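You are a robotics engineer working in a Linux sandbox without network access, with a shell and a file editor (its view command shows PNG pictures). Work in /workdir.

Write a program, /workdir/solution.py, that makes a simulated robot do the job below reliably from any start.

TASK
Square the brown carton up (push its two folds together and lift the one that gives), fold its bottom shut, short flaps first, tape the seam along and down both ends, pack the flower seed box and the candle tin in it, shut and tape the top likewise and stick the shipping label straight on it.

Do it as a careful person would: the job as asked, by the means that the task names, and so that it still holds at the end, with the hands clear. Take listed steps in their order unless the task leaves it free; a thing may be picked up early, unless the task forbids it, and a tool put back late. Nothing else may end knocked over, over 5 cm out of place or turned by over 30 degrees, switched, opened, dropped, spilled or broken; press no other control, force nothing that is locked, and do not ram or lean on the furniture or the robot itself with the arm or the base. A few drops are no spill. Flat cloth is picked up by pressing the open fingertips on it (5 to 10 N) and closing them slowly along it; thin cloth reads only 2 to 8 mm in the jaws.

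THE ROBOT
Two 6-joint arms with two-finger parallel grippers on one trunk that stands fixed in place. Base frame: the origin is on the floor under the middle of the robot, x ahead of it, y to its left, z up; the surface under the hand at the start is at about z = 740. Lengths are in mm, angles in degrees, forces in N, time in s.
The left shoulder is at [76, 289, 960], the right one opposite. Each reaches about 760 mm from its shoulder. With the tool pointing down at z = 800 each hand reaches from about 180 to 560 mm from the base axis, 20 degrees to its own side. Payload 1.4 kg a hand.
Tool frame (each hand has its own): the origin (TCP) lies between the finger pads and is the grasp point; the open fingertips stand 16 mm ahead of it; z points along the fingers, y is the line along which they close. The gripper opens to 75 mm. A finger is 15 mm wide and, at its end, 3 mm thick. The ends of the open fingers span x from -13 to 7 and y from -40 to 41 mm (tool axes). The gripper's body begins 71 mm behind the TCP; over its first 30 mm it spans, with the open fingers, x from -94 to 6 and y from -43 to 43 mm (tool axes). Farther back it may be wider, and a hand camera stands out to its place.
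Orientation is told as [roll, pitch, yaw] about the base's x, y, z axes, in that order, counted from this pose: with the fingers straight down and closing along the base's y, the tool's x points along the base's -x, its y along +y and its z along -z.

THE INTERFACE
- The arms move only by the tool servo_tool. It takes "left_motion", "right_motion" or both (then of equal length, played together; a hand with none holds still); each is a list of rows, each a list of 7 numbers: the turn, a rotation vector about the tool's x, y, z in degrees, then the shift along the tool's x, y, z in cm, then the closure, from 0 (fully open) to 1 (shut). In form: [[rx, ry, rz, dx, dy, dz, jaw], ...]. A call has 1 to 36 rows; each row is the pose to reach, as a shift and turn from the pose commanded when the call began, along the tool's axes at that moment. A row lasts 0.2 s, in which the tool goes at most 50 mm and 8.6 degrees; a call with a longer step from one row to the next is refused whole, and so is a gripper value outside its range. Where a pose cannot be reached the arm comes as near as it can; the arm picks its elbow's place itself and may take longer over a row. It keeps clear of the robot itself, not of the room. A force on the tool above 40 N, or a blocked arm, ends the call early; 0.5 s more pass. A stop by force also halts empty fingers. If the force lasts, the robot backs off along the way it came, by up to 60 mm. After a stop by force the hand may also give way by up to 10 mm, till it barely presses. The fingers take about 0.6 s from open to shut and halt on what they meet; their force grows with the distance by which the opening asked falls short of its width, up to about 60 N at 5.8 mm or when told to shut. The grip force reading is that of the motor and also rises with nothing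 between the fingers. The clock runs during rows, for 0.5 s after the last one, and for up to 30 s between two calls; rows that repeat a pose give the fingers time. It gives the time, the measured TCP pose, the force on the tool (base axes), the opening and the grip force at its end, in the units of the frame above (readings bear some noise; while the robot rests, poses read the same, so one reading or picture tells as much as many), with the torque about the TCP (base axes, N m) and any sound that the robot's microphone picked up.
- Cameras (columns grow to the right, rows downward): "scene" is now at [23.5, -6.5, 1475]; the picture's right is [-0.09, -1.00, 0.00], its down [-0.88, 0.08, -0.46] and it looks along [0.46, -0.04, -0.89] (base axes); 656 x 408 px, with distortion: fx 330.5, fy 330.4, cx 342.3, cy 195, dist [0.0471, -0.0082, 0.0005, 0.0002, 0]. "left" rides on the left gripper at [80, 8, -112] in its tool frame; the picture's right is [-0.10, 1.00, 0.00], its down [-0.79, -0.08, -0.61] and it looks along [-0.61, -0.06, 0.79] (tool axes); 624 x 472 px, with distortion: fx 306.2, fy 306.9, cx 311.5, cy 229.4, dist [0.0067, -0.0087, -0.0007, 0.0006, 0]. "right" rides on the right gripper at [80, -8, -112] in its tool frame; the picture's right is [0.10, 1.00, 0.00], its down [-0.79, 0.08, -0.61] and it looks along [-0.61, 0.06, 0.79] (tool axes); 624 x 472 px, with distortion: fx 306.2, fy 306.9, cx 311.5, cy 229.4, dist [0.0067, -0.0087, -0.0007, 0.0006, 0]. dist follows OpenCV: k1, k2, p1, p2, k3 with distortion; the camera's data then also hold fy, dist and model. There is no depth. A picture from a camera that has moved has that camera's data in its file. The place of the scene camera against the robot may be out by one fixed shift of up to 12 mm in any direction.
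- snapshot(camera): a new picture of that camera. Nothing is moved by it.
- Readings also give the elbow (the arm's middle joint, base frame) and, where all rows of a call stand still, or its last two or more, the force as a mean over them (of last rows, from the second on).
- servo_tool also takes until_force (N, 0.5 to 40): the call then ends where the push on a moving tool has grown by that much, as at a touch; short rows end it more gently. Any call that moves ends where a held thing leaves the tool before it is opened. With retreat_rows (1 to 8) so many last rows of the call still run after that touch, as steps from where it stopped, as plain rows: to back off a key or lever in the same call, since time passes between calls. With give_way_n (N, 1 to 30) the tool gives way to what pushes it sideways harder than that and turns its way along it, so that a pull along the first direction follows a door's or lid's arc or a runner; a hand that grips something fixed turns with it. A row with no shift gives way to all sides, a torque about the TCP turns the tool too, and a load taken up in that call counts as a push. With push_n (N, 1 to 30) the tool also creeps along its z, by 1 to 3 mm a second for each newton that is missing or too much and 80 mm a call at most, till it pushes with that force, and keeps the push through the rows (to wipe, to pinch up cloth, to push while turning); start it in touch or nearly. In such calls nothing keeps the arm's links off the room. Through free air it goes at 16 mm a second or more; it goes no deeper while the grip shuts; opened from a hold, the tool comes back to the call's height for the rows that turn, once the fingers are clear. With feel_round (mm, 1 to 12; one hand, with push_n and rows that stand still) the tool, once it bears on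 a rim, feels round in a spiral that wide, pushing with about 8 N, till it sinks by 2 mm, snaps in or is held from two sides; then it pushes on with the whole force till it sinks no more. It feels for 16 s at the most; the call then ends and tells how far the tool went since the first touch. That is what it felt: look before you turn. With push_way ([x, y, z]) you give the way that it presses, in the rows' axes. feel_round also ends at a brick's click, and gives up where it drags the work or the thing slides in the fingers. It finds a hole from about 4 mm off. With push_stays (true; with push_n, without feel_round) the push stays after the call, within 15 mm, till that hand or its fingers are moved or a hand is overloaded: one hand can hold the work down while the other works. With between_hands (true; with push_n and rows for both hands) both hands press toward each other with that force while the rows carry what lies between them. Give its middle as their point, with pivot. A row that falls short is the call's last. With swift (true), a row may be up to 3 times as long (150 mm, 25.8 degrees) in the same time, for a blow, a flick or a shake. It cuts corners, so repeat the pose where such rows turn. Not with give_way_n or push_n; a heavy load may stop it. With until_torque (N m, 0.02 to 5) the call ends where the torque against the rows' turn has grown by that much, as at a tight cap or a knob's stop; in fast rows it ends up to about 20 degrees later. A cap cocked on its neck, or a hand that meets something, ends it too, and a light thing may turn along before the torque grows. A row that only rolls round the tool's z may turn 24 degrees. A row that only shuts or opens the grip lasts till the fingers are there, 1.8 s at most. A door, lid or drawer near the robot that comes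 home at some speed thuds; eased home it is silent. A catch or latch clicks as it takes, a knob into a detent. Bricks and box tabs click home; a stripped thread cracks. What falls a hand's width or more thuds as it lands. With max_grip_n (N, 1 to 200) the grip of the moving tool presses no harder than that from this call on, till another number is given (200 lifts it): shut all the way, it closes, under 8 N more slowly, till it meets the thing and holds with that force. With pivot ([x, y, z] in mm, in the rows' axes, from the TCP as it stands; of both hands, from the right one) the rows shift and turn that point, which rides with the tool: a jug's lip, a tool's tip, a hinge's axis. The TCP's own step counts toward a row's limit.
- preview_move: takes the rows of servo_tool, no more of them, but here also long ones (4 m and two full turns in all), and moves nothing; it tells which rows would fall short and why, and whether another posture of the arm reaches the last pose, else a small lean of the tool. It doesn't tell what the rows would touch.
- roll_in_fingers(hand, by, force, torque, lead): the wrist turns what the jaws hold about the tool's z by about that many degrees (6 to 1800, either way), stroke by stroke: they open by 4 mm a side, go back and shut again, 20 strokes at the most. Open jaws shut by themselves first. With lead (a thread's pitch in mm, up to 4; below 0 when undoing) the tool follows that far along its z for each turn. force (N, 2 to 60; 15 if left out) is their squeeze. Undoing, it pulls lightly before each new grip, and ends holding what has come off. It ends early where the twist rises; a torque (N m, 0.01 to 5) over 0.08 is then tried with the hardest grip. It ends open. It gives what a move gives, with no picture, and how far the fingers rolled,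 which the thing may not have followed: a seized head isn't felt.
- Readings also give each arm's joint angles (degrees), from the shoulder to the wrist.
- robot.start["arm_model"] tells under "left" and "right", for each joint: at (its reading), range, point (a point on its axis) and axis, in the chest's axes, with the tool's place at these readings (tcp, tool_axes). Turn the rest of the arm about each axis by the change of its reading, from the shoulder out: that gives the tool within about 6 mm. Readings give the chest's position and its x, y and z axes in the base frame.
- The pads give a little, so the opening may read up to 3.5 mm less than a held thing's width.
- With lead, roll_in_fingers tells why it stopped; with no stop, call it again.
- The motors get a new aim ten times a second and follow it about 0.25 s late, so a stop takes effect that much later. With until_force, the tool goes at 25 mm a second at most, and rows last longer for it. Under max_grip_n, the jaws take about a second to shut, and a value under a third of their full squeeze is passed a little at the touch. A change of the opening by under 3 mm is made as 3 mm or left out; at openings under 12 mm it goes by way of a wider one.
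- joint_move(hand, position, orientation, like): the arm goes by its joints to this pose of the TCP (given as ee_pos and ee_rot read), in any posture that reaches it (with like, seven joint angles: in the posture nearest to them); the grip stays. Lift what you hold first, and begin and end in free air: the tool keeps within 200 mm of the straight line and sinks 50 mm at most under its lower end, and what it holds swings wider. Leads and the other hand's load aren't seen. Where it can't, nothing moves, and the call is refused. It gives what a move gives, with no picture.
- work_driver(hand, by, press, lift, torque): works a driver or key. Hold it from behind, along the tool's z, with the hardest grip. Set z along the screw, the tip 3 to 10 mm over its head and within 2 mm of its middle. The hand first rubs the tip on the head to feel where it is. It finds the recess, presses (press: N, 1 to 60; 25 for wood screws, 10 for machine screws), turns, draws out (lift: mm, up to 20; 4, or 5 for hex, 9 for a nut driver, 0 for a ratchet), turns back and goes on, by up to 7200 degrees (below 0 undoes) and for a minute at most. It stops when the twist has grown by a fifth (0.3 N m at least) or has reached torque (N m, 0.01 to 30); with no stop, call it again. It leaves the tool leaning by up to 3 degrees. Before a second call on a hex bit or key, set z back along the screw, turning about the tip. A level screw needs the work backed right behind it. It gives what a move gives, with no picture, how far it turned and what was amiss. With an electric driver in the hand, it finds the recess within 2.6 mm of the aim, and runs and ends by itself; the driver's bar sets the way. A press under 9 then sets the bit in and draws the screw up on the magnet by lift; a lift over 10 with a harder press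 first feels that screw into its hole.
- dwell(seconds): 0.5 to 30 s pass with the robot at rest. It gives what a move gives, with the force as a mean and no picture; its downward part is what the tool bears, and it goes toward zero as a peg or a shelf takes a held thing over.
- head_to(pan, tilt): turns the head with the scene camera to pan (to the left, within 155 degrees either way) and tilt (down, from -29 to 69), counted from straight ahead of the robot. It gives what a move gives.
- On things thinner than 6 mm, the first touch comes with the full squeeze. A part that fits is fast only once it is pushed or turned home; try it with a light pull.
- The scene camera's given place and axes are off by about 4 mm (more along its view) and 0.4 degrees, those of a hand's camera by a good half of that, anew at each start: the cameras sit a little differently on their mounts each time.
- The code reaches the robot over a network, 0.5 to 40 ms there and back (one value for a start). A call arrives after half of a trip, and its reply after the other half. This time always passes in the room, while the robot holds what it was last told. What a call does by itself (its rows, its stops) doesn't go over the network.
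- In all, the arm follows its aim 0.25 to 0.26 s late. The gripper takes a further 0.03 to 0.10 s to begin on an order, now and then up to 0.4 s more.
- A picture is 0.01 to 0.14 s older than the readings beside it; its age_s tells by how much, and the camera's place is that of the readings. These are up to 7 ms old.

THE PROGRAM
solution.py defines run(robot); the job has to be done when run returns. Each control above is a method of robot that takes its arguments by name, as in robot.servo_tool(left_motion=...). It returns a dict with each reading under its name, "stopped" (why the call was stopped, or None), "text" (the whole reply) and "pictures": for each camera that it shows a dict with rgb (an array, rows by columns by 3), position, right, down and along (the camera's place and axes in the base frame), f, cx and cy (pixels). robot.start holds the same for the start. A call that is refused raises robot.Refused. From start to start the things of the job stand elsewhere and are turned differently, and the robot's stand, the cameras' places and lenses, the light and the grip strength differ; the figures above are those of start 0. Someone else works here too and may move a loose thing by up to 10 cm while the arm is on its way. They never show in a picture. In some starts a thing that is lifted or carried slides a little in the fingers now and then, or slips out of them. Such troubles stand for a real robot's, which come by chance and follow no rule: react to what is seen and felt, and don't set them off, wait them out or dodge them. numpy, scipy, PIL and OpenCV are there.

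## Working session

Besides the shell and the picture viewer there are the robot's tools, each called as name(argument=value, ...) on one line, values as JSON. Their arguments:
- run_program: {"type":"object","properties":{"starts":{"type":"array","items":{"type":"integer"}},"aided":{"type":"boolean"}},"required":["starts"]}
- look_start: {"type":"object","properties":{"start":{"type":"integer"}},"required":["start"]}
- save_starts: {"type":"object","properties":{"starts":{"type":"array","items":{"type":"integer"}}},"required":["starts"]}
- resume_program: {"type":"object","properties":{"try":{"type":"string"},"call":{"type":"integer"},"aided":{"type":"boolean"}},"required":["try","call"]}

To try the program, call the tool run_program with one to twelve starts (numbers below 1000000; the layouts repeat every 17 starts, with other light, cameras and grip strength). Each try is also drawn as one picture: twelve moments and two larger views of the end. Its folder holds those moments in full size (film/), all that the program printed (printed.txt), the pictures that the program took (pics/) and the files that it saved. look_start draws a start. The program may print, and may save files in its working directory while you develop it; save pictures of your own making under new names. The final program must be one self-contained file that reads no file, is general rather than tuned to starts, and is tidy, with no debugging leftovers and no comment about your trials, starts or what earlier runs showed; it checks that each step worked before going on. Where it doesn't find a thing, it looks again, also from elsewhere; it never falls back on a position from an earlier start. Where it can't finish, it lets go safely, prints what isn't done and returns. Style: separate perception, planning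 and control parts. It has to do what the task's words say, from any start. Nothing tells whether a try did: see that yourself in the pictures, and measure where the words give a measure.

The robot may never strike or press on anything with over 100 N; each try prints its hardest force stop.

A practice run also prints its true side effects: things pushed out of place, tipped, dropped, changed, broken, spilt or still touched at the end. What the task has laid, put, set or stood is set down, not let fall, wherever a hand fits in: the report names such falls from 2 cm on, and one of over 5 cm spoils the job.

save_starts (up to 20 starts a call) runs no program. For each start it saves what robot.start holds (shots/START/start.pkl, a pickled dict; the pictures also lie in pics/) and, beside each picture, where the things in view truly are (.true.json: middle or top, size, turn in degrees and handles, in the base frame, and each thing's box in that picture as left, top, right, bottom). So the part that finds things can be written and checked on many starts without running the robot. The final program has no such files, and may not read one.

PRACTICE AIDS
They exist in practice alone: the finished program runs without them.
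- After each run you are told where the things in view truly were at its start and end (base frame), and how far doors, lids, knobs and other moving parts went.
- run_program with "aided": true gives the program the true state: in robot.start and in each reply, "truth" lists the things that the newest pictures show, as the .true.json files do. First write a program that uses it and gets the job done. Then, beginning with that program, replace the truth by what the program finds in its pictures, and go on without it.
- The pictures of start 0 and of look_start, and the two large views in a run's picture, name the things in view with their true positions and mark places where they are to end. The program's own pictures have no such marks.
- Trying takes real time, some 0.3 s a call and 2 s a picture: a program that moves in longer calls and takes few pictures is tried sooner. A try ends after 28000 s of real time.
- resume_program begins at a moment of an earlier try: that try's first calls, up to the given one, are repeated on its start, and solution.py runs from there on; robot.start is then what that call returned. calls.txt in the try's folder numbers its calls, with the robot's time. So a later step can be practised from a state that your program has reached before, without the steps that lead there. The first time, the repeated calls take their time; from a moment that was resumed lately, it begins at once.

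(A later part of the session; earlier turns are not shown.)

run_program(starts=[212,213,214,215,216,217,218,219,220,221])

```text
start 212: the program ran to its end; ended at 1221 s after 1227 calls; force stops 0; side effects: none; picture: runs/150_start212/film.png
truly, at the start (base frame, mm): brown carton middle [419.0, -165.0, 742.0], turned -86.0 degrees; flower seed box middle [402.0, 94.0, 760.0], turned 97.0 degrees; brown carton inside top [374.0, -168.0, 818.0], turned -86.0 degrees; candle tin middle [395.0, 254.0, 761.0], turned -19.0 degrees; shipping label middle [572.0, 125.0, 815.0], turned -81.0 degrees; brown carton left bottom flap middle [332.0, -136.0, 748.0], turned to 0.0 degrees (shut 90.0, open 0.0); brown carton front bottom flap middle [330.0, -171.0, 742.0], turned to 0.0 degrees (shut 90.0, open 0.0); brown carton left wall middle [417.0, -130.0, 748.0], turned to 2.0 degrees (shut 90.0, open 0.0); spare tape roll middle [435.0, 355.0, 764.0], turned -90.0 degrees; brown carton back bottom flap middle [340.0, -321.0, 751.0], turned to 0.0 degrees (shut 90.0, open 0.0); brown carton left top flap middle [501.0, -124.0, 748.0], turned to 0.0 degrees (shut 90.0, open 0.0); brown carton back wall middle [429.0, -315.0, 751.0], turned to 178.0 degrees (shut 90.0, open 0.0); brown carton front top flap middle [508.0, -159.0, 742.0], turned to 0.0 degrees (shut 90.0, open 0.0); brown carton back top flap middle [517.0, -309.0, 751.0], turned to 0.0 degrees (shut 90.0, open 0.0)
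truly, at the end (base frame, mm): brown carton middle [448.0, -181.0, 792.0], turned -167.0 degrees; shipping label middle [424.0, -76.0, 845.0], turned -77.0 degrees; spare tape roll middle [435.0, 355.0, 764.0], turned -90.0 degrees; green tape gun middle [500.0, -598.0, 769.0], turned 2.0 degrees; brown carton back wall middle [408.0, -32.0, 792.0], turned to 92.6 degrees (shut 90.0, open 0.0); brown carton back top flap middle [416.0, -70.0, 843.0], turned to 90.3 degrees (shut 90.0, open 0.0); brown carton right wall middle [319.0, -131.0, 792.0], turned to 87.4 degrees (shut 90.0, open 0.0); spare tape roll middle [515.0, -755.0, 764.0], turned -90.0 degrees; brown carton right top flap middle [356.0, -121.0, 839.0], turned to 90.0 degrees (shut 90.0, open 0.0)
truly, parts that move: brown carton left bottom flap turns from 90 (shut) to 0 (open) degrees: 0 at the start, 0 to 143.4 on the way, 89.7 at the end; brown carton front bottom flap turns from 90 (shut) to 0 (open) degrees: 0 at the start, -0.7 to 90.3 on the way, 90 at the end; brown carton left wall turns from 90 (shut) to 0 (open) degrees: 2 at the start, 2 to 135 on the way, 87.4 at the end; brown carton back bottom flap turns from 90 (shut) to 0 (open) degrees: 0 at the start, -13.1 to 90.3 on the way, 90 at the end; brown carton left top flap turns from 90 (shut) to 0 (open) degrees: 0 at the start, 0 to 149.5 on the way, 90.5 at the end; brown carton back wall turns from 90 (shut) to 0 (open) degrees: 178 at the start, 45 to 178 on the way, 92.6 at the end; brown carton front top flap turns from 90 (shut) to 0 (open) degrees: 0 at the start, -2.4 to 90.3 on the way, 90.2 at the end; brown carton back top flap turns from 90 (shut) to 0 (open) degrees: 0 at the start, -0.8 to 90.3 on the way, 90.3 at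 the end
done

start 213: the program ran to its end; ended at 1202 s after 1225 calls; force stops 0; side effects: none; picture: runs/150_start213/film.png
truly, at the start (base frame, mm): brown carton middle [482.0, -253.0, 742.0], turned -89.0 degrees; flower seed box middle [461.0, -54.0, 760.0], turned 169.0 degrees; brown carton inside top [438.0, -253.0, 818.0], turned -89.0 degrees; candle tin middle [391.0, 61.0, 761.0], turned -118.0 degrees; shipping label middle [595.0, 63.0, 815.0], turned -113.0 degrees; brown carton left bottom flap middle [397.0, -219.0, 748.0], turned to 0.0 degrees (shut 90.0, open 0.0); brown carton front bottom flap middle [394.0, -254.0, 742.0], turned to 0.0 degrees (shut 90.0, open 0.0); brown carton left wall middle [482.0, -217.0, 748.0], turned to 2.0 degrees (shut 90.0, open 0.0); brown carton back bottom flap middle [396.0, -404.0, 751.0], turned to 0.0 degrees (shut 90.0, open 0.0); brown carton back wall middle [484.0, -402.0, 751.0], turned to 178.0 degrees (shut 90.0, open 0.0); brown carton left top flap middle [567.0, -216.0, 748.0], turned to 0.0 degrees (shut 90.0, open 0.0); brown carton front top flap middle [571.0, -251.0, 742.0], turned to 0.0 degrees (shut 90.0, open 0.0); brown carton back top flap middle [573.0, -401.0, 751.0], turned to 0.0 degrees (shut 90.0, open 0.0); spare tape roll middle [485.0, 255.0, 764.0], turned -90.0 degrees; label feeder middle [619.0, 53.0, 777.0], turned -113.0 degrees; green tape gun middle [550.0, -579.0, 769.0], turned 6.0 degrees
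truly, at the end (base frame, mm): brown carton middle [460.0, -186.0, 792.0], turned -167.0 degrees; shipping label middle [435.0, -82.0, 845.0], turned -78.0 degrees; spare tape roll middle [485.0, 255.0, 764.0], turned -90.0 degrees; green tape gun middle [552.0, -584.0, 769.0], turned 6.0 degrees; brown carton back wall middle [420.0, -37.0, 792.0], turned to 92.2 degrees (shut 90.0, open 0.0); brown carton right wall middle [331.0, -137.0, 792.0], turned to 87.8 degrees (shut 90.0, open 0.0)
truly, parts that move: brown carton left bottom flap turns from 90 (shut) to 0 (open) degrees: 0 at the start, 0 to 148.5 on the way, 89.7 at the end; brown carton front bottom flap turns from 90 (shut) to 0 (open) degrees: 0 at the start, -0.8 to 90.3 on the way, 90 at the end; brown carton left wall turns from 90 (shut) to 0 (open) degrees: 2 at the start, 2 to 135 on the way, 87.8 at the end; brown carton back bottom flap turns from 90 (shut) to 0 (open) degrees: 0 at the start, -15 to 90.3 on the way, 90 at the end; brown carton back wall turns from 90 (shut) to 0 (open) degrees: 178 at the start, 45 to 178 on the way, 92.2 at the end; brown carton left top flap turns from 90 (shut) to 0 (open) degrees: 0 at the start, 0 to 146.2 on the way, 89.9 at the end; brown carton front top flap turns from 90 (shut) to 0 (open) degrees: 0 at the start, -1 to 90.3 on the way, 90.2 at the end; brown carton back top flap turns from 90 (shut) to 0 (open) degrees: 0 at the start, -6.2 to 90.3 on the way, 90.2 at the end
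done

start 214: the program ran to its end; ended at 206 s after 184 calls; force stops 0; side effects: wo candle was dropped, not set down; candle tin was let fall 9 cm into its place; picture: runs/150_start214/film.png
truly, at the start (base frame, mm): brown carton middle [335.0, -187.0, 742.0], turned -99.0 degrees; flower seed box middle [255.0, 47.0, 760.0], turned 131.0 degrees; brown carton inside top [291.0, -179.0, 818.0], turned -99.0 degrees; candle tin middle [417.0, 144.0, 761.0], turned 163.0 degrees; shipping label middle [525.0, 116.0, 815.0], turned -76.0 degrees; brown carton left bottom flap middle [257.0, -138.0, 748.0], turned to 0.0 degrees (shut 90.0, open 0.0); brown carton left wall middle [341.0, -152.0, 748.0], turned to 2.0 degrees (shut 90.0, open 0.0); brown carton front bottom flap middle [248.0, -172.0, 742.0], turned to 0.0 degrees (shut 90.0, open 0.0); brown carton left top flap middle [425.0, -165.0, 748.0], turned to 0.0 degrees (shut 90.0, open 0.0); brown carton front top flap middle [423.0, -201.0, 742.0], turned to 0.0 degrees (shut 90.0, open 0.0); label feeder middle [550.0, 122.0, 777.0], turned -76.0 degrees; brown carton back bottom flap middle [224.0, -320.0, 751.0], turned to 0.0 degrees (shut 90.0, open 0.0); brown carton back wall middle [312.0, -334.0, 751.0], turned to 178.0 degrees (shut 90.0, open 0.0); spare tape roll middle [335.0, 355.0, 764.0], turned -90.0 degrees; brown carton back top flap middle [399.0, -349.0, 751.0], turned to 0.0 degrees (shut 90.0, open 0.0); spare printer roll middle [555.0, 325.0, 780.0], turned -90.0 degrees
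truly, at the end (base frame, mm): brown carton middle [335.0, -187.0, 742.0], turned -99.0 degrees; flower seed box middle [344.0, 229.0, 760.0], turned -179.0 degrees; brown carton inside top [291.0, -179.0, 818.0], turned -99.0 degrees; candle tin middle [401.0, 155.0, 761.0], turned -27.0 degrees; shipping label middle [525.0, 116.0, 815.0], turned -76.0 degrees; spare tape roll middle [335.0, 355.0, 764.0], turned -90.0 degrees; brown carton right bottom flap middle [222.0, -356.0, 744.0], turned to -0.0 degrees (shut 90.0, open 0.0); brown carton right wall middle [306.0, -369.0, 744.0], turned to 2.0 degrees (shut 90.0, open 0.0); brown carton back bottom flap middle [224.0, -320.0, 751.0], turned to 0.0 degrees (shut 90.0, open 0.0); brown carton back wall middle [312.0, -334.0, 751.0], turned to 178.0 degrees (shut 90.0, open 0.0); brown carton right top flap middle [390.0, -383.0, 744.0], turned to -0.0 degrees (shut 90.0, open 0.0); green tape gun middle [450.0, -557.0, 769.0], turned 13.0 degrees; brown carton back top flap middle [399.0, -349.0, 751.0], turned to 0.0 degrees (shut 90.0, open 0.0); spare tape roll middle [415.0, -755.0, 764.0], turned -90.0 degrees; spare printer roll middle [555.0, 325.0, 780.0], turned -90.0 degrees; brown carton front bottom flap middle [248.0, -172.0, 742.0], turned to 0.0 degrees (shut 90.0, open 0.0)
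truly, parts that move: brown carton left bottom flap turns from 90 (shut) to 0 (open) degrees: 0 at the start, 0 to 0 on the way, 0 at the end; brown carton left wall turns from 90 (shut) to 0 (open) degrees: 2 at the start, 2 to 2 on the way, 2 at the end; brown carton front bottom flap turns from 90 (shut) to 0 (open) degrees: 0 at the start, 0 to 0 on the way, 0 at the end; brown carton left top flap turns from 90 (shut) to 0 (open) degrees: 0 at the start, 0 to 0 on the way, 0 at the end; brown carton front top flap turns from 90 (shut) to 0 (open) degrees: 0 at the start, 0 to 0 on the way, 0 at the end; brown carton back bottom flap turns from 90 (shut) to 0 (open) degrees: 0 at the start, 0 to 0 on the way, 0 at the end; brown carton back wall turns from 90 (shut) to 0 (open) degrees: 178 at the start, 178 to 178 on the way, 178 at the end; brown carton back top flap turns from 90 (shut) to 0 (open) degrees: 0 at the start, 0 to 0 on the way, 0 at the end
trouble: stopped in row 7 (left hand): the held thing left the tool
trouble: stopped in row 7 (left hand): the held thing left the tool
trouble: the candle tin is not to be seen
trouble: the candle tin is not to be seen
trouble: the candle tin is not to be seen
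not done: set the candle tin aside; bring the carton within reach; calibrate at the work place; square the carton up; stand it bottom up; fold the bottom shut; tape the bottom; turn the carton over; pack the flower seed box; pack the candle tin; fold the top shut; tape the top; stick the label on

start 215: the program ran to its end; ended at 1231 s after 1259 calls; force stops 0; side effects: none; picture: runs/150_start215/film.png
truly, at the start (base frame, mm): brown carton middle [413.0, -253.0, 742.0], turned -72.0 degrees; flower seed box middle [419.0, -30.0, 760.0], turned -161.0 degrees; brown carton inside top [371.0, -267.0, 818.0], turned -72.0 degrees; candle tin middle [368.0, 119.0, 761.0], turned -63.0 degrees; shipping label middle [528.0, 145.0, 815.0], turned -112.0 degrees; brown carton left bottom flap middle [321.0, -247.0, 748.0], turned to 0.0 degrees (shut 90.0, open 0.0); spare tape roll middle [435.0, 305.0, 764.0], turned -90.0 degrees; brown carton front bottom flap middle [329.0, -281.0, 742.0], turned to 0.0 degrees (shut 90.0, open 0.0); brown carton left wall middle [402.0, -220.0, 748.0], turned to 2.0 degrees (shut 90.0, open 0.0); brown carton left top flap middle [482.0, -193.0, 748.0], turned to 0.0 degrees (shut 90.0, open 0.0); brown carton front top flap middle [497.0, -225.0, 742.0], turned to 0.0 degrees (shut 90.0, open 0.0); brown carton back bottom flap middle [376.0, -424.0, 751.0], turned to 0.0 degrees (shut 90.0, open 0.0); brown carton back wall middle [460.0, -395.0, 751.0], turned to 178.0 degrees (shut 90.0, open 0.0); brown carton back top flap middle [545.0, -367.0, 751.0], turned to 0.0 degrees (shut 90.0, open 0.0); label feeder middle [552.0, 136.0, 777.0], turned -112.0 degrees; spare printer roll middle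 [655.0, 275.0, 780.0], turned -90.0 degrees
truly, at the end (base frame, mm): brown carton middle [449.0, -182.0, 792.0], turned -167.0 degrees; shipping label middle [424.0, -79.0, 845.0], turned -78.0 degrees; spare tape roll middle [435.0, 305.0, 764.0], turned -90.0 degrees; brown carton back wall middle [409.0, -33.0, 792.0], turned to 92.6 degrees (shut 90.0, open 0.0); label feeder middle [552.0, 136.0, 777.0], turned -112.0 degrees; brown carton right wall middle [320.0, -132.0, 792.0], turned to 87.4 degrees (shut 90.0, open 0.0); brown carton back top flap middle [418.0, -71.0, 843.0], turned to 90.0 degrees (shut 90.0, open 0.0); brown carton right top flap middle [357.0, -122.0, 839.0], turned to 89.9 degrees (shut 90.0, open 0.0)
truly, parts that move: brown carton left bottom flap turns from 90 (shut) to 0 (open) degrees: 0 at the start, 0 to 146.7 on the way, 89.7 at the end; brown carton front bottom flap turns from 90 (shut) to 0 (open) degrees: 0 at the start, -2.4 to 90.3 on the way, 90 at the end; brown carton left wall turns from 90 (shut) to 0 (open) degrees: 2 at the start, 2 to 135 on the way, 87.4 at the end; brown carton left top flap turns from 90 (shut) to 0 (open) degrees: 0 at the start, 0 to 148.8 on the way, 90.3 at the end; brown carton front top flap turns from 90 (shut) to 0 (open) degrees: 0 at the start, -2.3 to 90.3 on the way, 90.2 at the end; brown carton back bottom flap turns from 90 (shut) to 0 (open) degrees: 0 at the start, -12.8 to 90.3 on the way, 90 at the end; brown carton back wall turns from 90 (shut) to 0 (open) degrees: 178 at the start, 45 to 178 on the way, 92.6 at the end; brown carton back top flap turns from 90 (shut) to 0 (open) degrees: 0 at the start, -0.6 to 90 on the way, 90 at the end
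done

start 216: the program ran to its end; ended at 1219 s after 1265 calls; force stops 0; side effects: none; picture: runs/150_start216/film.png
truly, at the start (base frame, mm): brown carton middle [445.0, -132.0, 742.0], turned -78.0 degrees; flower seed box middle [276.0, 130.0, 760.0], turned 114.0 degrees; brown carton inside top [402.0, -142.0, 818.0], turned -78.0 degrees; candle tin middle [300.0, 231.0, 761.0], turned -129.0 degrees; shipping label middle [593.0, 70.0, 815.0], turned -86.0 degrees; brown carton left bottom flap middle [355.0, -116.0, 748.0], turned to 0.0 degrees (shut 90.0, open 0.0); brown carton front bottom flap middle [359.0, -151.0, 742.0], turned to 0.0 degrees (shut 90.0, open 0.0); brown carton left wall middle [438.0, -98.0, 748.0], turned to 2.0 degrees (shut 90.0, open 0.0); brown carton back bottom flap middle [390.0, -298.0, 751.0], turned to 0.0 degrees (shut 90.0, open 0.0); brown carton left top flap middle [521.0, -80.0, 748.0], turned to 0.0 degrees (shut 90.0, open 0.0); brown carton back wall middle [477.0, -279.0, 751.0], turned to 178.0 degrees (shut 90.0, open 0.0); brown carton front top flap middle [532.0, -114.0, 742.0], turned to 0.0 degrees (shut 90.0, open 0.0); spare tape roll middle [385.0, 355.0, 764.0], turned -90.0 degrees; brown carton back top flap middle [564.0, -260.0, 751.0], turned to 0.0 degrees (shut 90.0, open 0.0); label feeder middle [619.0, 72.0, 777.0], turned -86.0 degrees; spare printer roll middle [605.0, 325.0, 780.0], turned -90.0 degrees
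truly, at the end (base frame, mm): brown carton middle [453.0, -183.0, 792.0], turned -167.0 degrees; shipping label middle [429.0, -79.0, 845.0], turned -77.0 degrees; spare tape roll middle [385.0, 355.0, 764.0], turned -90.0 degrees; green tape gun middle [478.0, -534.0, 769.0], turned 14.0 degrees; spare tape roll middle [465.0, -755.0, 764.0], turned -90.0 degrees; brown carton back wall middle [411.0, -35.0, 792.0], turned to 92.6 degrees (shut 90.0, open 0.0); brown carton right wall middle [323.0, -134.0, 792.0], turned to 87.4 degrees (shut 90.0, open 0.0); spare printer roll middle [605.0, 325.0, 780.0], turned -90.0 degrees; brown carton right top flap middle [360.0, -124.0, 839.0], turned to 90.0 degrees (shut 90.0, open 0.0)
truly, parts that move: brown carton left bottom flap turns from 90 (shut) to 0 (open) degrees: 0 at the start, 0 to 144.1 on the way, 89.7 at the end; brown carton front bottom flap turns from 90 (shut) to 0 (open) degrees: 0 at the start, -0.8 to 90.3 on the way, 90 at the end; brown carton left wall turns from 90 (shut) to 0 (open) degrees: 2 at the start, 2 to 135 on the way, 87.4 at the end; brown carton back bottom flap turns from 90 (shut) to 0 (open) degrees: 0 at the start, -14.6 to 90.3 on the way, 90 at the end; brown carton left top flap turns from 90 (shut) to 0 (open) degrees: 0 at the start, 0 to 152.5 on the way, 92.6 at the end; brown carton back wall turns from 90 (shut) to 0 (open) degrees: 178 at the start, 45 to 178 on the way, 92.6 at the end; brown carton front top flap turns from 90 (shut) to 0 (open) degrees: 0 at the start, -0.6 to 90.4 on the way, 90.3 at the end; brown carton back top flap turns from 90 (shut) to 0 (open) degrees: 0 at the start, -3.9 to 90.2 on the way, 90.2 at the end
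trouble: the flower seed box has been moved
trouble: the fingers have missed the label
done

start 217: the program ran to its end; ended at 1609 s after 1468 calls; force stops 0; side effects: none; picture: runs/150_start217/film.png
truly, at the start (base frame, mm): brown carton middle [389.0, -217.0, 742.0], turned -100.0 degrees; flower seed box middle [335.0, -7.0, 760.0], turned 78.0 degrees; brown carton inside top [345.0, -209.0, 818.0], turned -100.0 degrees; candle tin middle [301.0, 100.0, 761.0], turned -118.0 degrees; shipping label middle [536.0, 24.0, 815.0], turned -104.0 degrees; brown carton back bottom flap middle [275.0, -348.0, 751.0], turned to 0.0 degrees (shut 90.0, open 0.0); brown carton front bottom flap middle [301.0, -201.0, 742.0], turned to 0.0 degrees (shut 90.0, open 0.0); brown carton left bottom flap middle [312.0, -167.0, 748.0], turned to 0.0 degrees (shut 90.0, open 0.0); brown carton back wall middle [362.0, -364.0, 751.0], turned to 178.0 degrees (shut 90.0, open 0.0); brown carton left wall middle [395.0, -182.0, 748.0], turned to 2.0 degrees (shut 90.0, open 0.0); spare tape roll middle [385.0, 255.0, 764.0], turned -90.0 degrees; brown carton back top flap middle [450.0, -380.0, 751.0], turned to 0.0 degrees (shut 90.0, open 0.0); brown carton front top flap middle [476.0, -232.0, 742.0], turned to 0.0 degrees (shut 90.0, open 0.0); brown carton left top flap middle [479.0, -197.0, 748.0], turned to 0.0 degrees (shut 90.0, open 0.0); label feeder middle [561.0, 18.0, 777.0], turned -104.0 degrees; leaflet middle [674.0, -318.0, 873.0], turned -101.0 degrees
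truly, at the end (base frame, mm): brown carton middle [455.0, -111.0, 792.0], turned -82.0 degrees; flower seed box middle [384.0, 143.0, 760.0], turned 39.0 degrees; brown carton inside top [379.0, -122.0, 748.0], turned -82.0 degrees; candle tin middle [283.0, 201.0, 761.0], turned 114.0 degrees; shipping label middle [536.0, 24.0, 815.0], turned -104.0 degrees; brown carton left top flap middle [364.0, -18.0, 877.0], turned to 5.5 degrees (shut 90.0, open 0.0); brown carton left wall middle [363.0, -15.0, 792.0], turned to 87.4 degrees (shut 90.0, open 0.0); spare tape roll middle [385.0, 255.0, 764.0], turned -90.0 degrees; brown carton left bottom flap middle [370.0, -52.0, 745.0], turned to 89.8 degrees (shut 90.0, open 0.0); label feeder middle [561.0, 18.0, 777.0], turned -104.0 degrees; brown carton front top flap middle [454.0, -111.0, 881.0], turned to 0.8 degrees (shut 90.0, open 0.0); spare printer roll middle [605.0, 225.0, 780.0], turned -90.0 degrees; brown carton front bottom flap middle [417.0, -117.0, 742.0], turned to 90.1 degrees (shut 90.0, open 0.0); brown carton back top flap middle [304.0, -140.0, 881.0], turned to -0.7 degrees (shut 90.0, open 0.0); brown carton back wall middle [304.0, -140.0, 792.0], turned to 92.6 degrees (shut 90.0, open 0.0); brown carton right bottom flap middle [389.0, -199.0, 745.0], turned to 89.8 degrees (shut 90.0, open 0.0)
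truly, parts that move: brown carton back bottom flap turns from 90 (shut) to 0 (open) degrees: 0 at the start, -14.5 to 90.3 on the way, 90.2 at the end; brown carton front bottom flap turns from 90 (shut) to 0 (open) degrees: 0 at the start, -0.9 to 90.3 on the way, 90.1 at the end; brown carton left bottom flap turns from 90 (shut) to 0 (open) degrees: 0 at the start, 0 to 141.9 on the way, 89.8 at the end; brown carton back wall turns from 90 (shut) to 0 (open) degrees: 178 at the start, 45 to 178 on the way, 92.6 at the end; brown carton left wall turns from 90 (shut) to 0 (open) degrees: 2 at the start, 2 to 135 on the way, 87.4 at the end; brown carton back top flap turns from 90 (shut) to 0 (open) degrees: 0 at the start, -10.7 to 2.7 on the way, -0.7 at the end; brown carton front top flap turns from 90 (shut) to 0 (open) degrees: 0 at the start, -0.1 to 2.7 on the way, 0.8 at the end; brown carton left top flap turns from 90 (shut) to 0 (open) degrees: 0 at the start, 0 to 16.5 on the way, 5.5 at the end
trouble: the flower seed box has been moved
not done: pack the flower seed box; pack the candle tin; fold the top shut; tape the top; stick the label on

start 218: the program ran to its end; ended at 1279 s after 1325 calls; force stops 0; side effects: none; picture: runs/150_start218/film.png
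truly, at the start (base frame, mm): flower seed box middle [502.0, 65.0, 760.0], turned -51.0 degrees; brown carton inside top [506.0, -318.0, 818.0], turned -115.0 degrees; candle tin middle [425.0, -84.0, 761.0], turned -43.0 degrees; shipping label middle [657.0, 19.0, 815.0], turned -95.0 degrees; brown carton front bottom flap middle [466.0, -300.0, 742.0], turned to 0.0 degrees (shut 90.0, open 0.0); brown carton back bottom flap middle [404.0, -436.0, 751.0], turned to 0.0 degrees (shut 90.0, open 0.0); brown carton left bottom flap middle [484.0, -270.0, 748.0], turned to 0.0 degrees (shut 90.0, open 0.0); brown carton right bottom flap middle [393.0, -470.0, 744.0], turned to -0.0 degrees (shut 90.0, open 0.0); brown carton back wall middle [484.0, -473.0, 751.0], turned to 178.0 degrees (shut 90.0, open 0.0); brown carton left wall middle [561.0, -305.0, 748.0], turned to 2.0 degrees (shut 90.0, open 0.0); spare tape roll middle [485.0, 255.0, 764.0], turned -90.0 degrees; brown carton left top flap middle [639.0, -340.0, 748.0], turned to 0.0 degrees (shut 90.0, open 0.0); brown carton front top flap middle [628.0, -374.0, 742.0], turned to 0.0 degrees (shut 90.0, open 0.0); brown carton back top flap middle [565.0, -510.0, 751.0], turned to 0.0 degrees (shut 90.0, open 0.0); label feeder middle [683.0, 17.0, 777.0], turned -95.0 degrees
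truly, at the end (base frame, mm): brown carton middle [459.0, -181.0, 792.0], turned -166.0 degrees; candle tin middle [415.0, -91.0, 766.0], turned 129.0 degrees; shipping label middle [447.0, -133.0, 845.0], turned -75.0 degrees; spare tape roll middle [485.0, 255.0, 764.0], turned -90.0 degrees; brown carton back wall middle [416.0, -34.0, 792.0], turned to 92.6 degrees (shut 90.0, open 0.0)
truly, parts that move: brown carton front bottom flap turns from 90 (shut) to 0 (open) degrees: 0 at the start, -1 to 90.3 on the way, 90 at the end; brown carton back bottom flap turns from 90 (shut) to 0 (open) degrees: 0 at the start, -13.4 to 90.3 on the way, 90 at the end; brown carton left bottom flap turns from 90 (shut) to 0 (open) degrees: 0 at the start, 0 to 147 on the way, 89.7 at the end; brown carton right bottom flap turns from 90 (shut) to 0 (open) degrees: -0 at the start, -0 to 145.8 on the way, 89.8 at the end; brown carton back wall turns from 90 (shut) to 0 (open) degrees: 178 at the start, 45 to 178 on the way, 92.6 at the end; brown carton left wall turns from 90 (shut) to 0 (open) degrees: 2 at the start, 2 to 135 on the way, 87.4 at the end; brown carton left top flap turns from 90 (shut) to 0 (open) degrees: 0 at the start, 0 to 143.6 on the way, 90 at the end; brown carton front top flap turns from 90 (shut) to 0 (open) degrees: 0 at the start, -2.8 to 90.3 on the way, 90.3 at the end
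trouble: the right hand is held up by something
done

start 219: the program ran to its end; ended at 1244 s after 1244 calls; force stops 0; side effects: none; picture: runs/150_start219/film.png
truly, at the start (base frame, mm): brown carton middle [369.0, -47.0, 742.0], turned -66.0 degrees; flower seed box middle [374.0, 279.0, 760.0], turned -20.0 degrees; brown carton inside top [329.0, -65.0, 818.0], turned -66.0 degrees; candle tin middle [447.0, 159.0, 761.0], turned -176.0 degrees; shipping label middle [537.0, 191.0, 815.0], turned -100.0 degrees; brown carton left bottom flap middle [277.0, -50.0, 748.0], turned to 0.0 degrees (shut 90.0, open 0.0); brown carton front bottom flap middle [288.0, -84.0, 742.0], turned to 0.0 degrees (shut 90.0, open 0.0); brown carton left wall middle [355.0, -15.0, 748.0], turned to 2.0 degrees (shut 90.0, open 0.0); brown carton left top flap middle [432.0, 20.0, 748.0], turned to 0.0 degrees (shut 90.0, open 0.0); brown carton back bottom flap middle [350.0, -220.0, 751.0], turned to 0.0 degrees (shut 90.0, open 0.0); brown carton front top flap middle [450.0, -10.0, 742.0], turned to 0.0 degrees (shut 90.0, open 0.0); spare tape roll middle [385.0, 405.0, 764.0], turned -90.0 degrees; brown carton back wall middle [431.0, -183.0, 751.0], turned to 178.0 degrees (shut 90.0, open 0.0); label feeder middle [563.0, 186.0, 777.0], turned -100.0 degrees; brown carton back top flap middle [512.0, -147.0, 751.0], turned to 0.0 degrees (shut 90.0, open 0.0); spare printer roll middle [605.0, 375.0, 780.0], turned -90.0 degrees
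truly, at the end (base frame, mm): brown carton middle [448.0, -186.0, 792.0], turned -167.0 degrees; shipping label middle [426.0, -85.0, 845.0], turned -77.0 degrees; spare tape roll middle [385.0, 405.0, 764.0], turned -90.0 degrees; green tape gun middle [461.0, -530.0, 769.0], turned -11.0 degrees; spare tape roll middle [465.0, -705.0, 764.0], turned -90.0 degrees; label feeder middle [563.0, 186.0, 777.0], turned -100.0 degrees; brown carton right wall middle [319.0, -137.0, 792.0], turned to 87.4 degrees (shut 90.0, open 0.0); brown carton back wall middle [408.0, -38.0, 792.0], turned to 92.6 degrees (shut 90.0, open 0.0); brown carton right top flap middle [356.0, -127.0, 839.0], turned to 90.0 degrees (shut 90.0, open 0.0)
truly, parts that move: brown carton left bottom flap turns from 90 (shut) to 0 (open) degrees: 0 at the start, 0 to 142.6 on the way, 89.7 at the end; brown carton front bottom flap turns from 90 (shut) to 0 (open) degrees: 0 at the start, -2.4 to 90.3 on the way, 90 at the end; brown carton left wall turns from 90 (shut) to 0 (open) degrees: 2 at the start, 2 to 135 on the way, 87.4 at the end; brown carton left top flap turns from 90 (shut) to 0 (open) degrees: 0 at the start, 0 to 142.5 on the way, 90 at the end; brown carton back bottom flap turns from 90 (shut) to 0 (open) degrees: 0 at the start, -14.1 to 90.3 on the way, 90 at the end; brown carton front top flap turns from 90 (shut) to 0 (open) degrees: 0 at the start, -0.5 to 90.3 on the way, 90.2 at the end; brown carton back wall turns from 90 (shut) to 0 (open) degrees: 178 at the start, 45 to 178 on the way, 92.6 at the end; brown carton back top flap turns from 90 (shut) to 0 (open) degrees: 0 at the start, -0.8 to 90.3 on the way, 90.3 at the end
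done

start 220: the program ran to its end; ended at 513 s after 393 calls; force stops 0; side effects: none; picture: runs/150_start220/film.png
truly, at the start (base frame, mm): brown carton middle [395.0, -209.0, 742.0], turned -89.0 degrees; flower seed box middle [259.0, -55.0, 760.0], turned -117.0 degrees; brown carton inside top [351.0, -210.0, 818.0], turned -89.0 degrees; candle tin middle [320.0, 46.0, 761.0], turned 178.0 degrees; shipping label middle [542.0, 20.0, 815.0], turned -58.0 degrees; brown carton back wall middle [397.0, -359.0, 751.0], turned to 178.0 degrees (shut 90.0, open 0.0); brown carton back bottom flap middle [309.0, -360.0, 751.0], turned to 0.0 degrees (shut 90.0, open 0.0); brown carton front bottom flap middle [306.0, -211.0, 742.0], turned to 0.0 degrees (shut 90.0, open 0.0); brown carton left wall middle [395.0, -174.0, 748.0], turned to 2.0 degrees (shut 90.0, open 0.0); brown carton left bottom flap middle [310.0, -175.0, 748.0], turned to 0.0 degrees (shut 90.0, open 0.0); brown carton back top flap middle [486.0, -358.0, 751.0], turned to 0.0 degrees (shut 90.0, open 0.0); brown carton front top flap middle [484.0, -208.0, 742.0], turned to 0.0 degrees (shut 90.0, open 0.0); brown carton left top flap middle [480.0, -173.0, 748.0], turned to 0.0 degrees (shut 90.0, open 0.0); spare tape roll middle [335.0, 255.0, 764.0], turned -90.0 degrees; leaflet middle [642.0, -290.0, 873.0], turned -96.0 degrees; label feeder middle [564.0, 34.0, 777.0], turned -58.0 degrees
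truly, at the end (base frame, mm): brown carton middle [341.0, -158.0, 866.0], turned -97.0 degrees; flower seed box middle [403.0, 158.0, 760.0], turned 2.0 degrees; candle tin middle [281.0, 141.0, 761.0], turned 53.0 degrees; shipping label middle [542.0, 20.0, 815.0], turned -58.0 degrees; spare tape roll middle [335.0, 255.0, 764.0], turned -90.0 degrees; brown carton right bottom flap middle [402.0, -284.0, 951.0], turned to 0.0 degrees (shut 90.0, open 0.0); brown carton right wall middle [403.0, -284.0, 866.0], turned to 85.7 degrees (shut 90.0, open 0.0); green tape gun middle [442.0, -624.0, 769.0], turned -6.0 degrees; brown carton right top flap middle [402.0, -284.0, 782.0], turned to -0.0 degrees (shut 90.0, open 0.0); brown carton front bottom flap middle [369.0, -162.0, 944.0], turned to 45.5 degrees (shut 90.0, open 0.0); spare printer roll middle [555.0, 225.0, 780.0], turned -90.0 degrees; brown carton left bottom flap middle [431.0, -62.0, 951.0], turned to -0.7 degrees (shut 90.0, open 0.0); brown carton left wall middle [431.0, -62.0, 866.0], turned to 85.7 degrees (shut 90.0, open 0.0); brown carton front top flap middle [342.0, -158.0, 778.0], turned to 1.1 degrees (shut 90.0, open 0.0); brown carton back bottom flap middle [493.0, -189.0, 955.0], turned to -1.2 degrees (shut 90.0, open 0.0)
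truly, parts that move: brown carton back wall turns from 90 (shut) to 0 (open) degrees: 178 at the start, 45 to 178 on the way, 94.3 at the end; brown carton back bottom flap turns from 90 (shut) to 0 (open) degrees: 0 at the start, -14.9 to 8.7 on the way, -1.2 at the end; brown carton front bottom flap turns from 90 (shut) to 0 (open) degrees: 0 at the start, 0 to 91.6 on the way, 45.5 at the end; brown carton left wall turns from 90 (shut) to 0 (open) degrees: 2 at the start, 2 to 135 on the way, 85.7 at the end; brown carton left bottom flap turns from 90 (shut) to 0 (open) degrees: 0 at the start, -0.7 to 0 on the way, -0.7 at the end; brown carton back top flap turns from 90 (shut) to 0 (open) degrees: 0 at the start, -6 to 1.5 on the way, 0.7 at the end; brown carton front top flap turns from 90 (shut) to 0 (open) degrees: 0 at the start, -2.6 to 8.4 on the way, 1.1 at the end; brown carton left top flap turns from 90 (shut) to 0 (open) degrees: 0 at the start, -0.5 to 5.2 on the way, 0.2 at the end
trouble: the right hand is held up by something
trouble: the flap is not between the fingers
trouble: the flap is not between the fingers
trouble: the flap is not between the fingers
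trouble: the flap is not between the fingers
trouble: the flap is not between the fingers
not done: fold the bottom shut; tape the bottom; turn the carton over; pack the flower seed box; pack the candle tin; fold the top shut; tape the top; stick the label on

start 221: the program ran to its end; ended at 1332 s after 1360 calls; force stops 0; side effects: none; picture: runs/150_start221/film.png
truly, at the start (base frame, mm): brown carton middle [381.0, -168.0, 742.0], turned -89.0 degrees; flower seed box middle [248.0, -14.0, 760.0], turned 103.0 degrees; brown carton inside top [337.0, -169.0, 818.0], turned -89.0 degrees; candle tin middle [320.0, 88.0, 761.0], turned -126.0 degrees; shipping label middle [522.0, 143.0, 815.0], turned -114.0 degrees; brown carton left wall middle [381.0, -133.0, 748.0], turned to 2.0 degrees (shut 90.0, open 0.0); brown carton left bottom flap middle [296.0, -135.0, 748.0], turned to 0.0 degrees (shut 90.0, open 0.0); brown carton front bottom flap middle [292.0, -170.0, 742.0], turned to 0.0 degrees (shut 90.0, open 0.0); brown carton back wall middle [384.0, -318.0, 751.0], turned to 178.0 degrees (shut 90.0, open 0.0); brown carton back bottom flap middle [295.0, -320.0, 751.0], turned to 0.0 degrees (shut 90.0, open 0.0); brown carton left top flap middle [466.0, -132.0, 748.0], turned to 0.0 degrees (shut 90.0, open 0.0); brown carton front top flap middle [470.0, -167.0, 742.0], turned to 0.0 degrees (shut 90.0, open 0.0); brown carton back top flap middle [473.0, -317.0, 751.0], turned to 0.0 degrees (shut 90.0, open 0.0); label feeder middle [546.0, 132.0, 777.0], turned -114.0 degrees; spare tape roll middle [335.0, 405.0, 764.0], turned -90.0 degrees; green tape gun middle [359.0, -524.0, 769.0], turned 16.0 degrees
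truly, at the end (base frame, mm): shipping label middle [434.0, -83.0, 845.0], turned -77.0 degrees; spare tape roll middle [335.0, 405.0, 764.0], turned -90.0 degrees; green tape gun middle [368.0, -532.0, 769.0], turned 16.0 degrees; spare tape roll middle [415.0, -705.0, 764.0], turned -90.0 degrees; spare printer roll middle [555.0, 375.0, 780.0], turned -90.0 degrees; label feeder middle [546.0, 132.0, 777.0], turned -114.0 degrees; brown carton back wall middle [418.0, -33.0, 792.0], turned to 92.6 degrees (shut 90.0, open 0.0)
truly, parts that move: brown carton left wall turns from 90 (shut) to 0 (open) degrees: 2 at the start, 2 to 135 on the way, 87.4 at the end; brown carton left bottom flap turns from 90 (shut) to 0 (open) degrees: 0 at the start, 0 to 145.2 on the way, 89.7 at the end; brown carton front bottom flap turns from 90 (shut) to 0 (open) degrees: 0 at the start, -0.6 to 90.3 on the way, 90 at the end; brown carton back wall turns from 90 (shut) to 0 (open) degrees: 178 at the start, 45 to 178 on the way, 92.6 at the end; brown carton back bottom flap turns from 90 (shut) to 0 (open) degrees: 0 at the start, -13.6 to 90.3 on the way, 90 at the end; brown carton left top flap turns from 90 (shut) to 0 (open) degrees: 0 at the start, 0 to 148 on the way, 90 at the end; brown carton front top flap turns from 90 (shut) to 0 (open) degrees: 0 at the start, -2.5 to 90.3 on the way, 90.2 at the end; brown carton back top flap turns from 90 (shut) to 0 (open) degrees: 0 at the start, -5.4 to 90.3 on the way, 90.3 at the end
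trouble: the flower seed box has been moved
trouble: the tape gun turns in the fingers
trouble: stopped in row 11 (right hand): the held thing left the tool
done
```

```bash
cd /workdir && ls runs | tail -12 && for s in 214 217 220; do echo == $s; cat runs/150_start$s/printed.txt; ls runs/150_start$s; ls runs/150_start$s/pics | wc -l; done; wc -l src/*.py
```

```text
148_start208
149_start207
150_start212
150_start213
150_start214
150_start215
150_start216
150_start217
150_start218
150_start219
150_start220
150_start221
== 214
trouble: stopped in row 7 (left hand): the held thing left the tool
trouble: stopped in row 7 (left hand): the held thing left the tool
trouble: the candle tin is not to be seen
trouble: the candle tin is not to be seen
trouble: the candle tin is not to be seen
not done: set the candle tin aside; bring the carton within reach; calibrate at the work place; square the carton up; stand it bottom up; fold the bottom shut; tape the bottom; turn the carton over; pack the flower seed box; pack the candle tin; fold the top shut; tape the top; stick the label on
calls.txt
film
film.png
pics
printed.txt
solution.py
76
== 217
trouble: the flower seed box has been moved
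not done: pack the flower seed box; pack the candle tin; fold the top shut; tape the top; stick the label on
calls.txt
film
film.png
pics
printed.txt
solution.py
244
== 220
trouble: the right hand is held up by something
trouble: the flap is not between the fingers
trouble: the flap is not between the fingers
trouble: the flap is not between the fingers
trouble: the flap is not between the fingers
trouble: the flap is not between the fingers
not done: fold the bottom shut; tape the bottom; turn the carton over; pack the flower seed box; pack the candle tin; fold the top shut; tape the top; stick the label on
calls.txt
film
film.png
pics
printed.txt
solution.py
96
   265 src/a_geometry.py
   680 src/b_perception.py
   654 src/c_planning.py
   250 src/d_control.py
  1118 src/e_job.py
  2967 total
```

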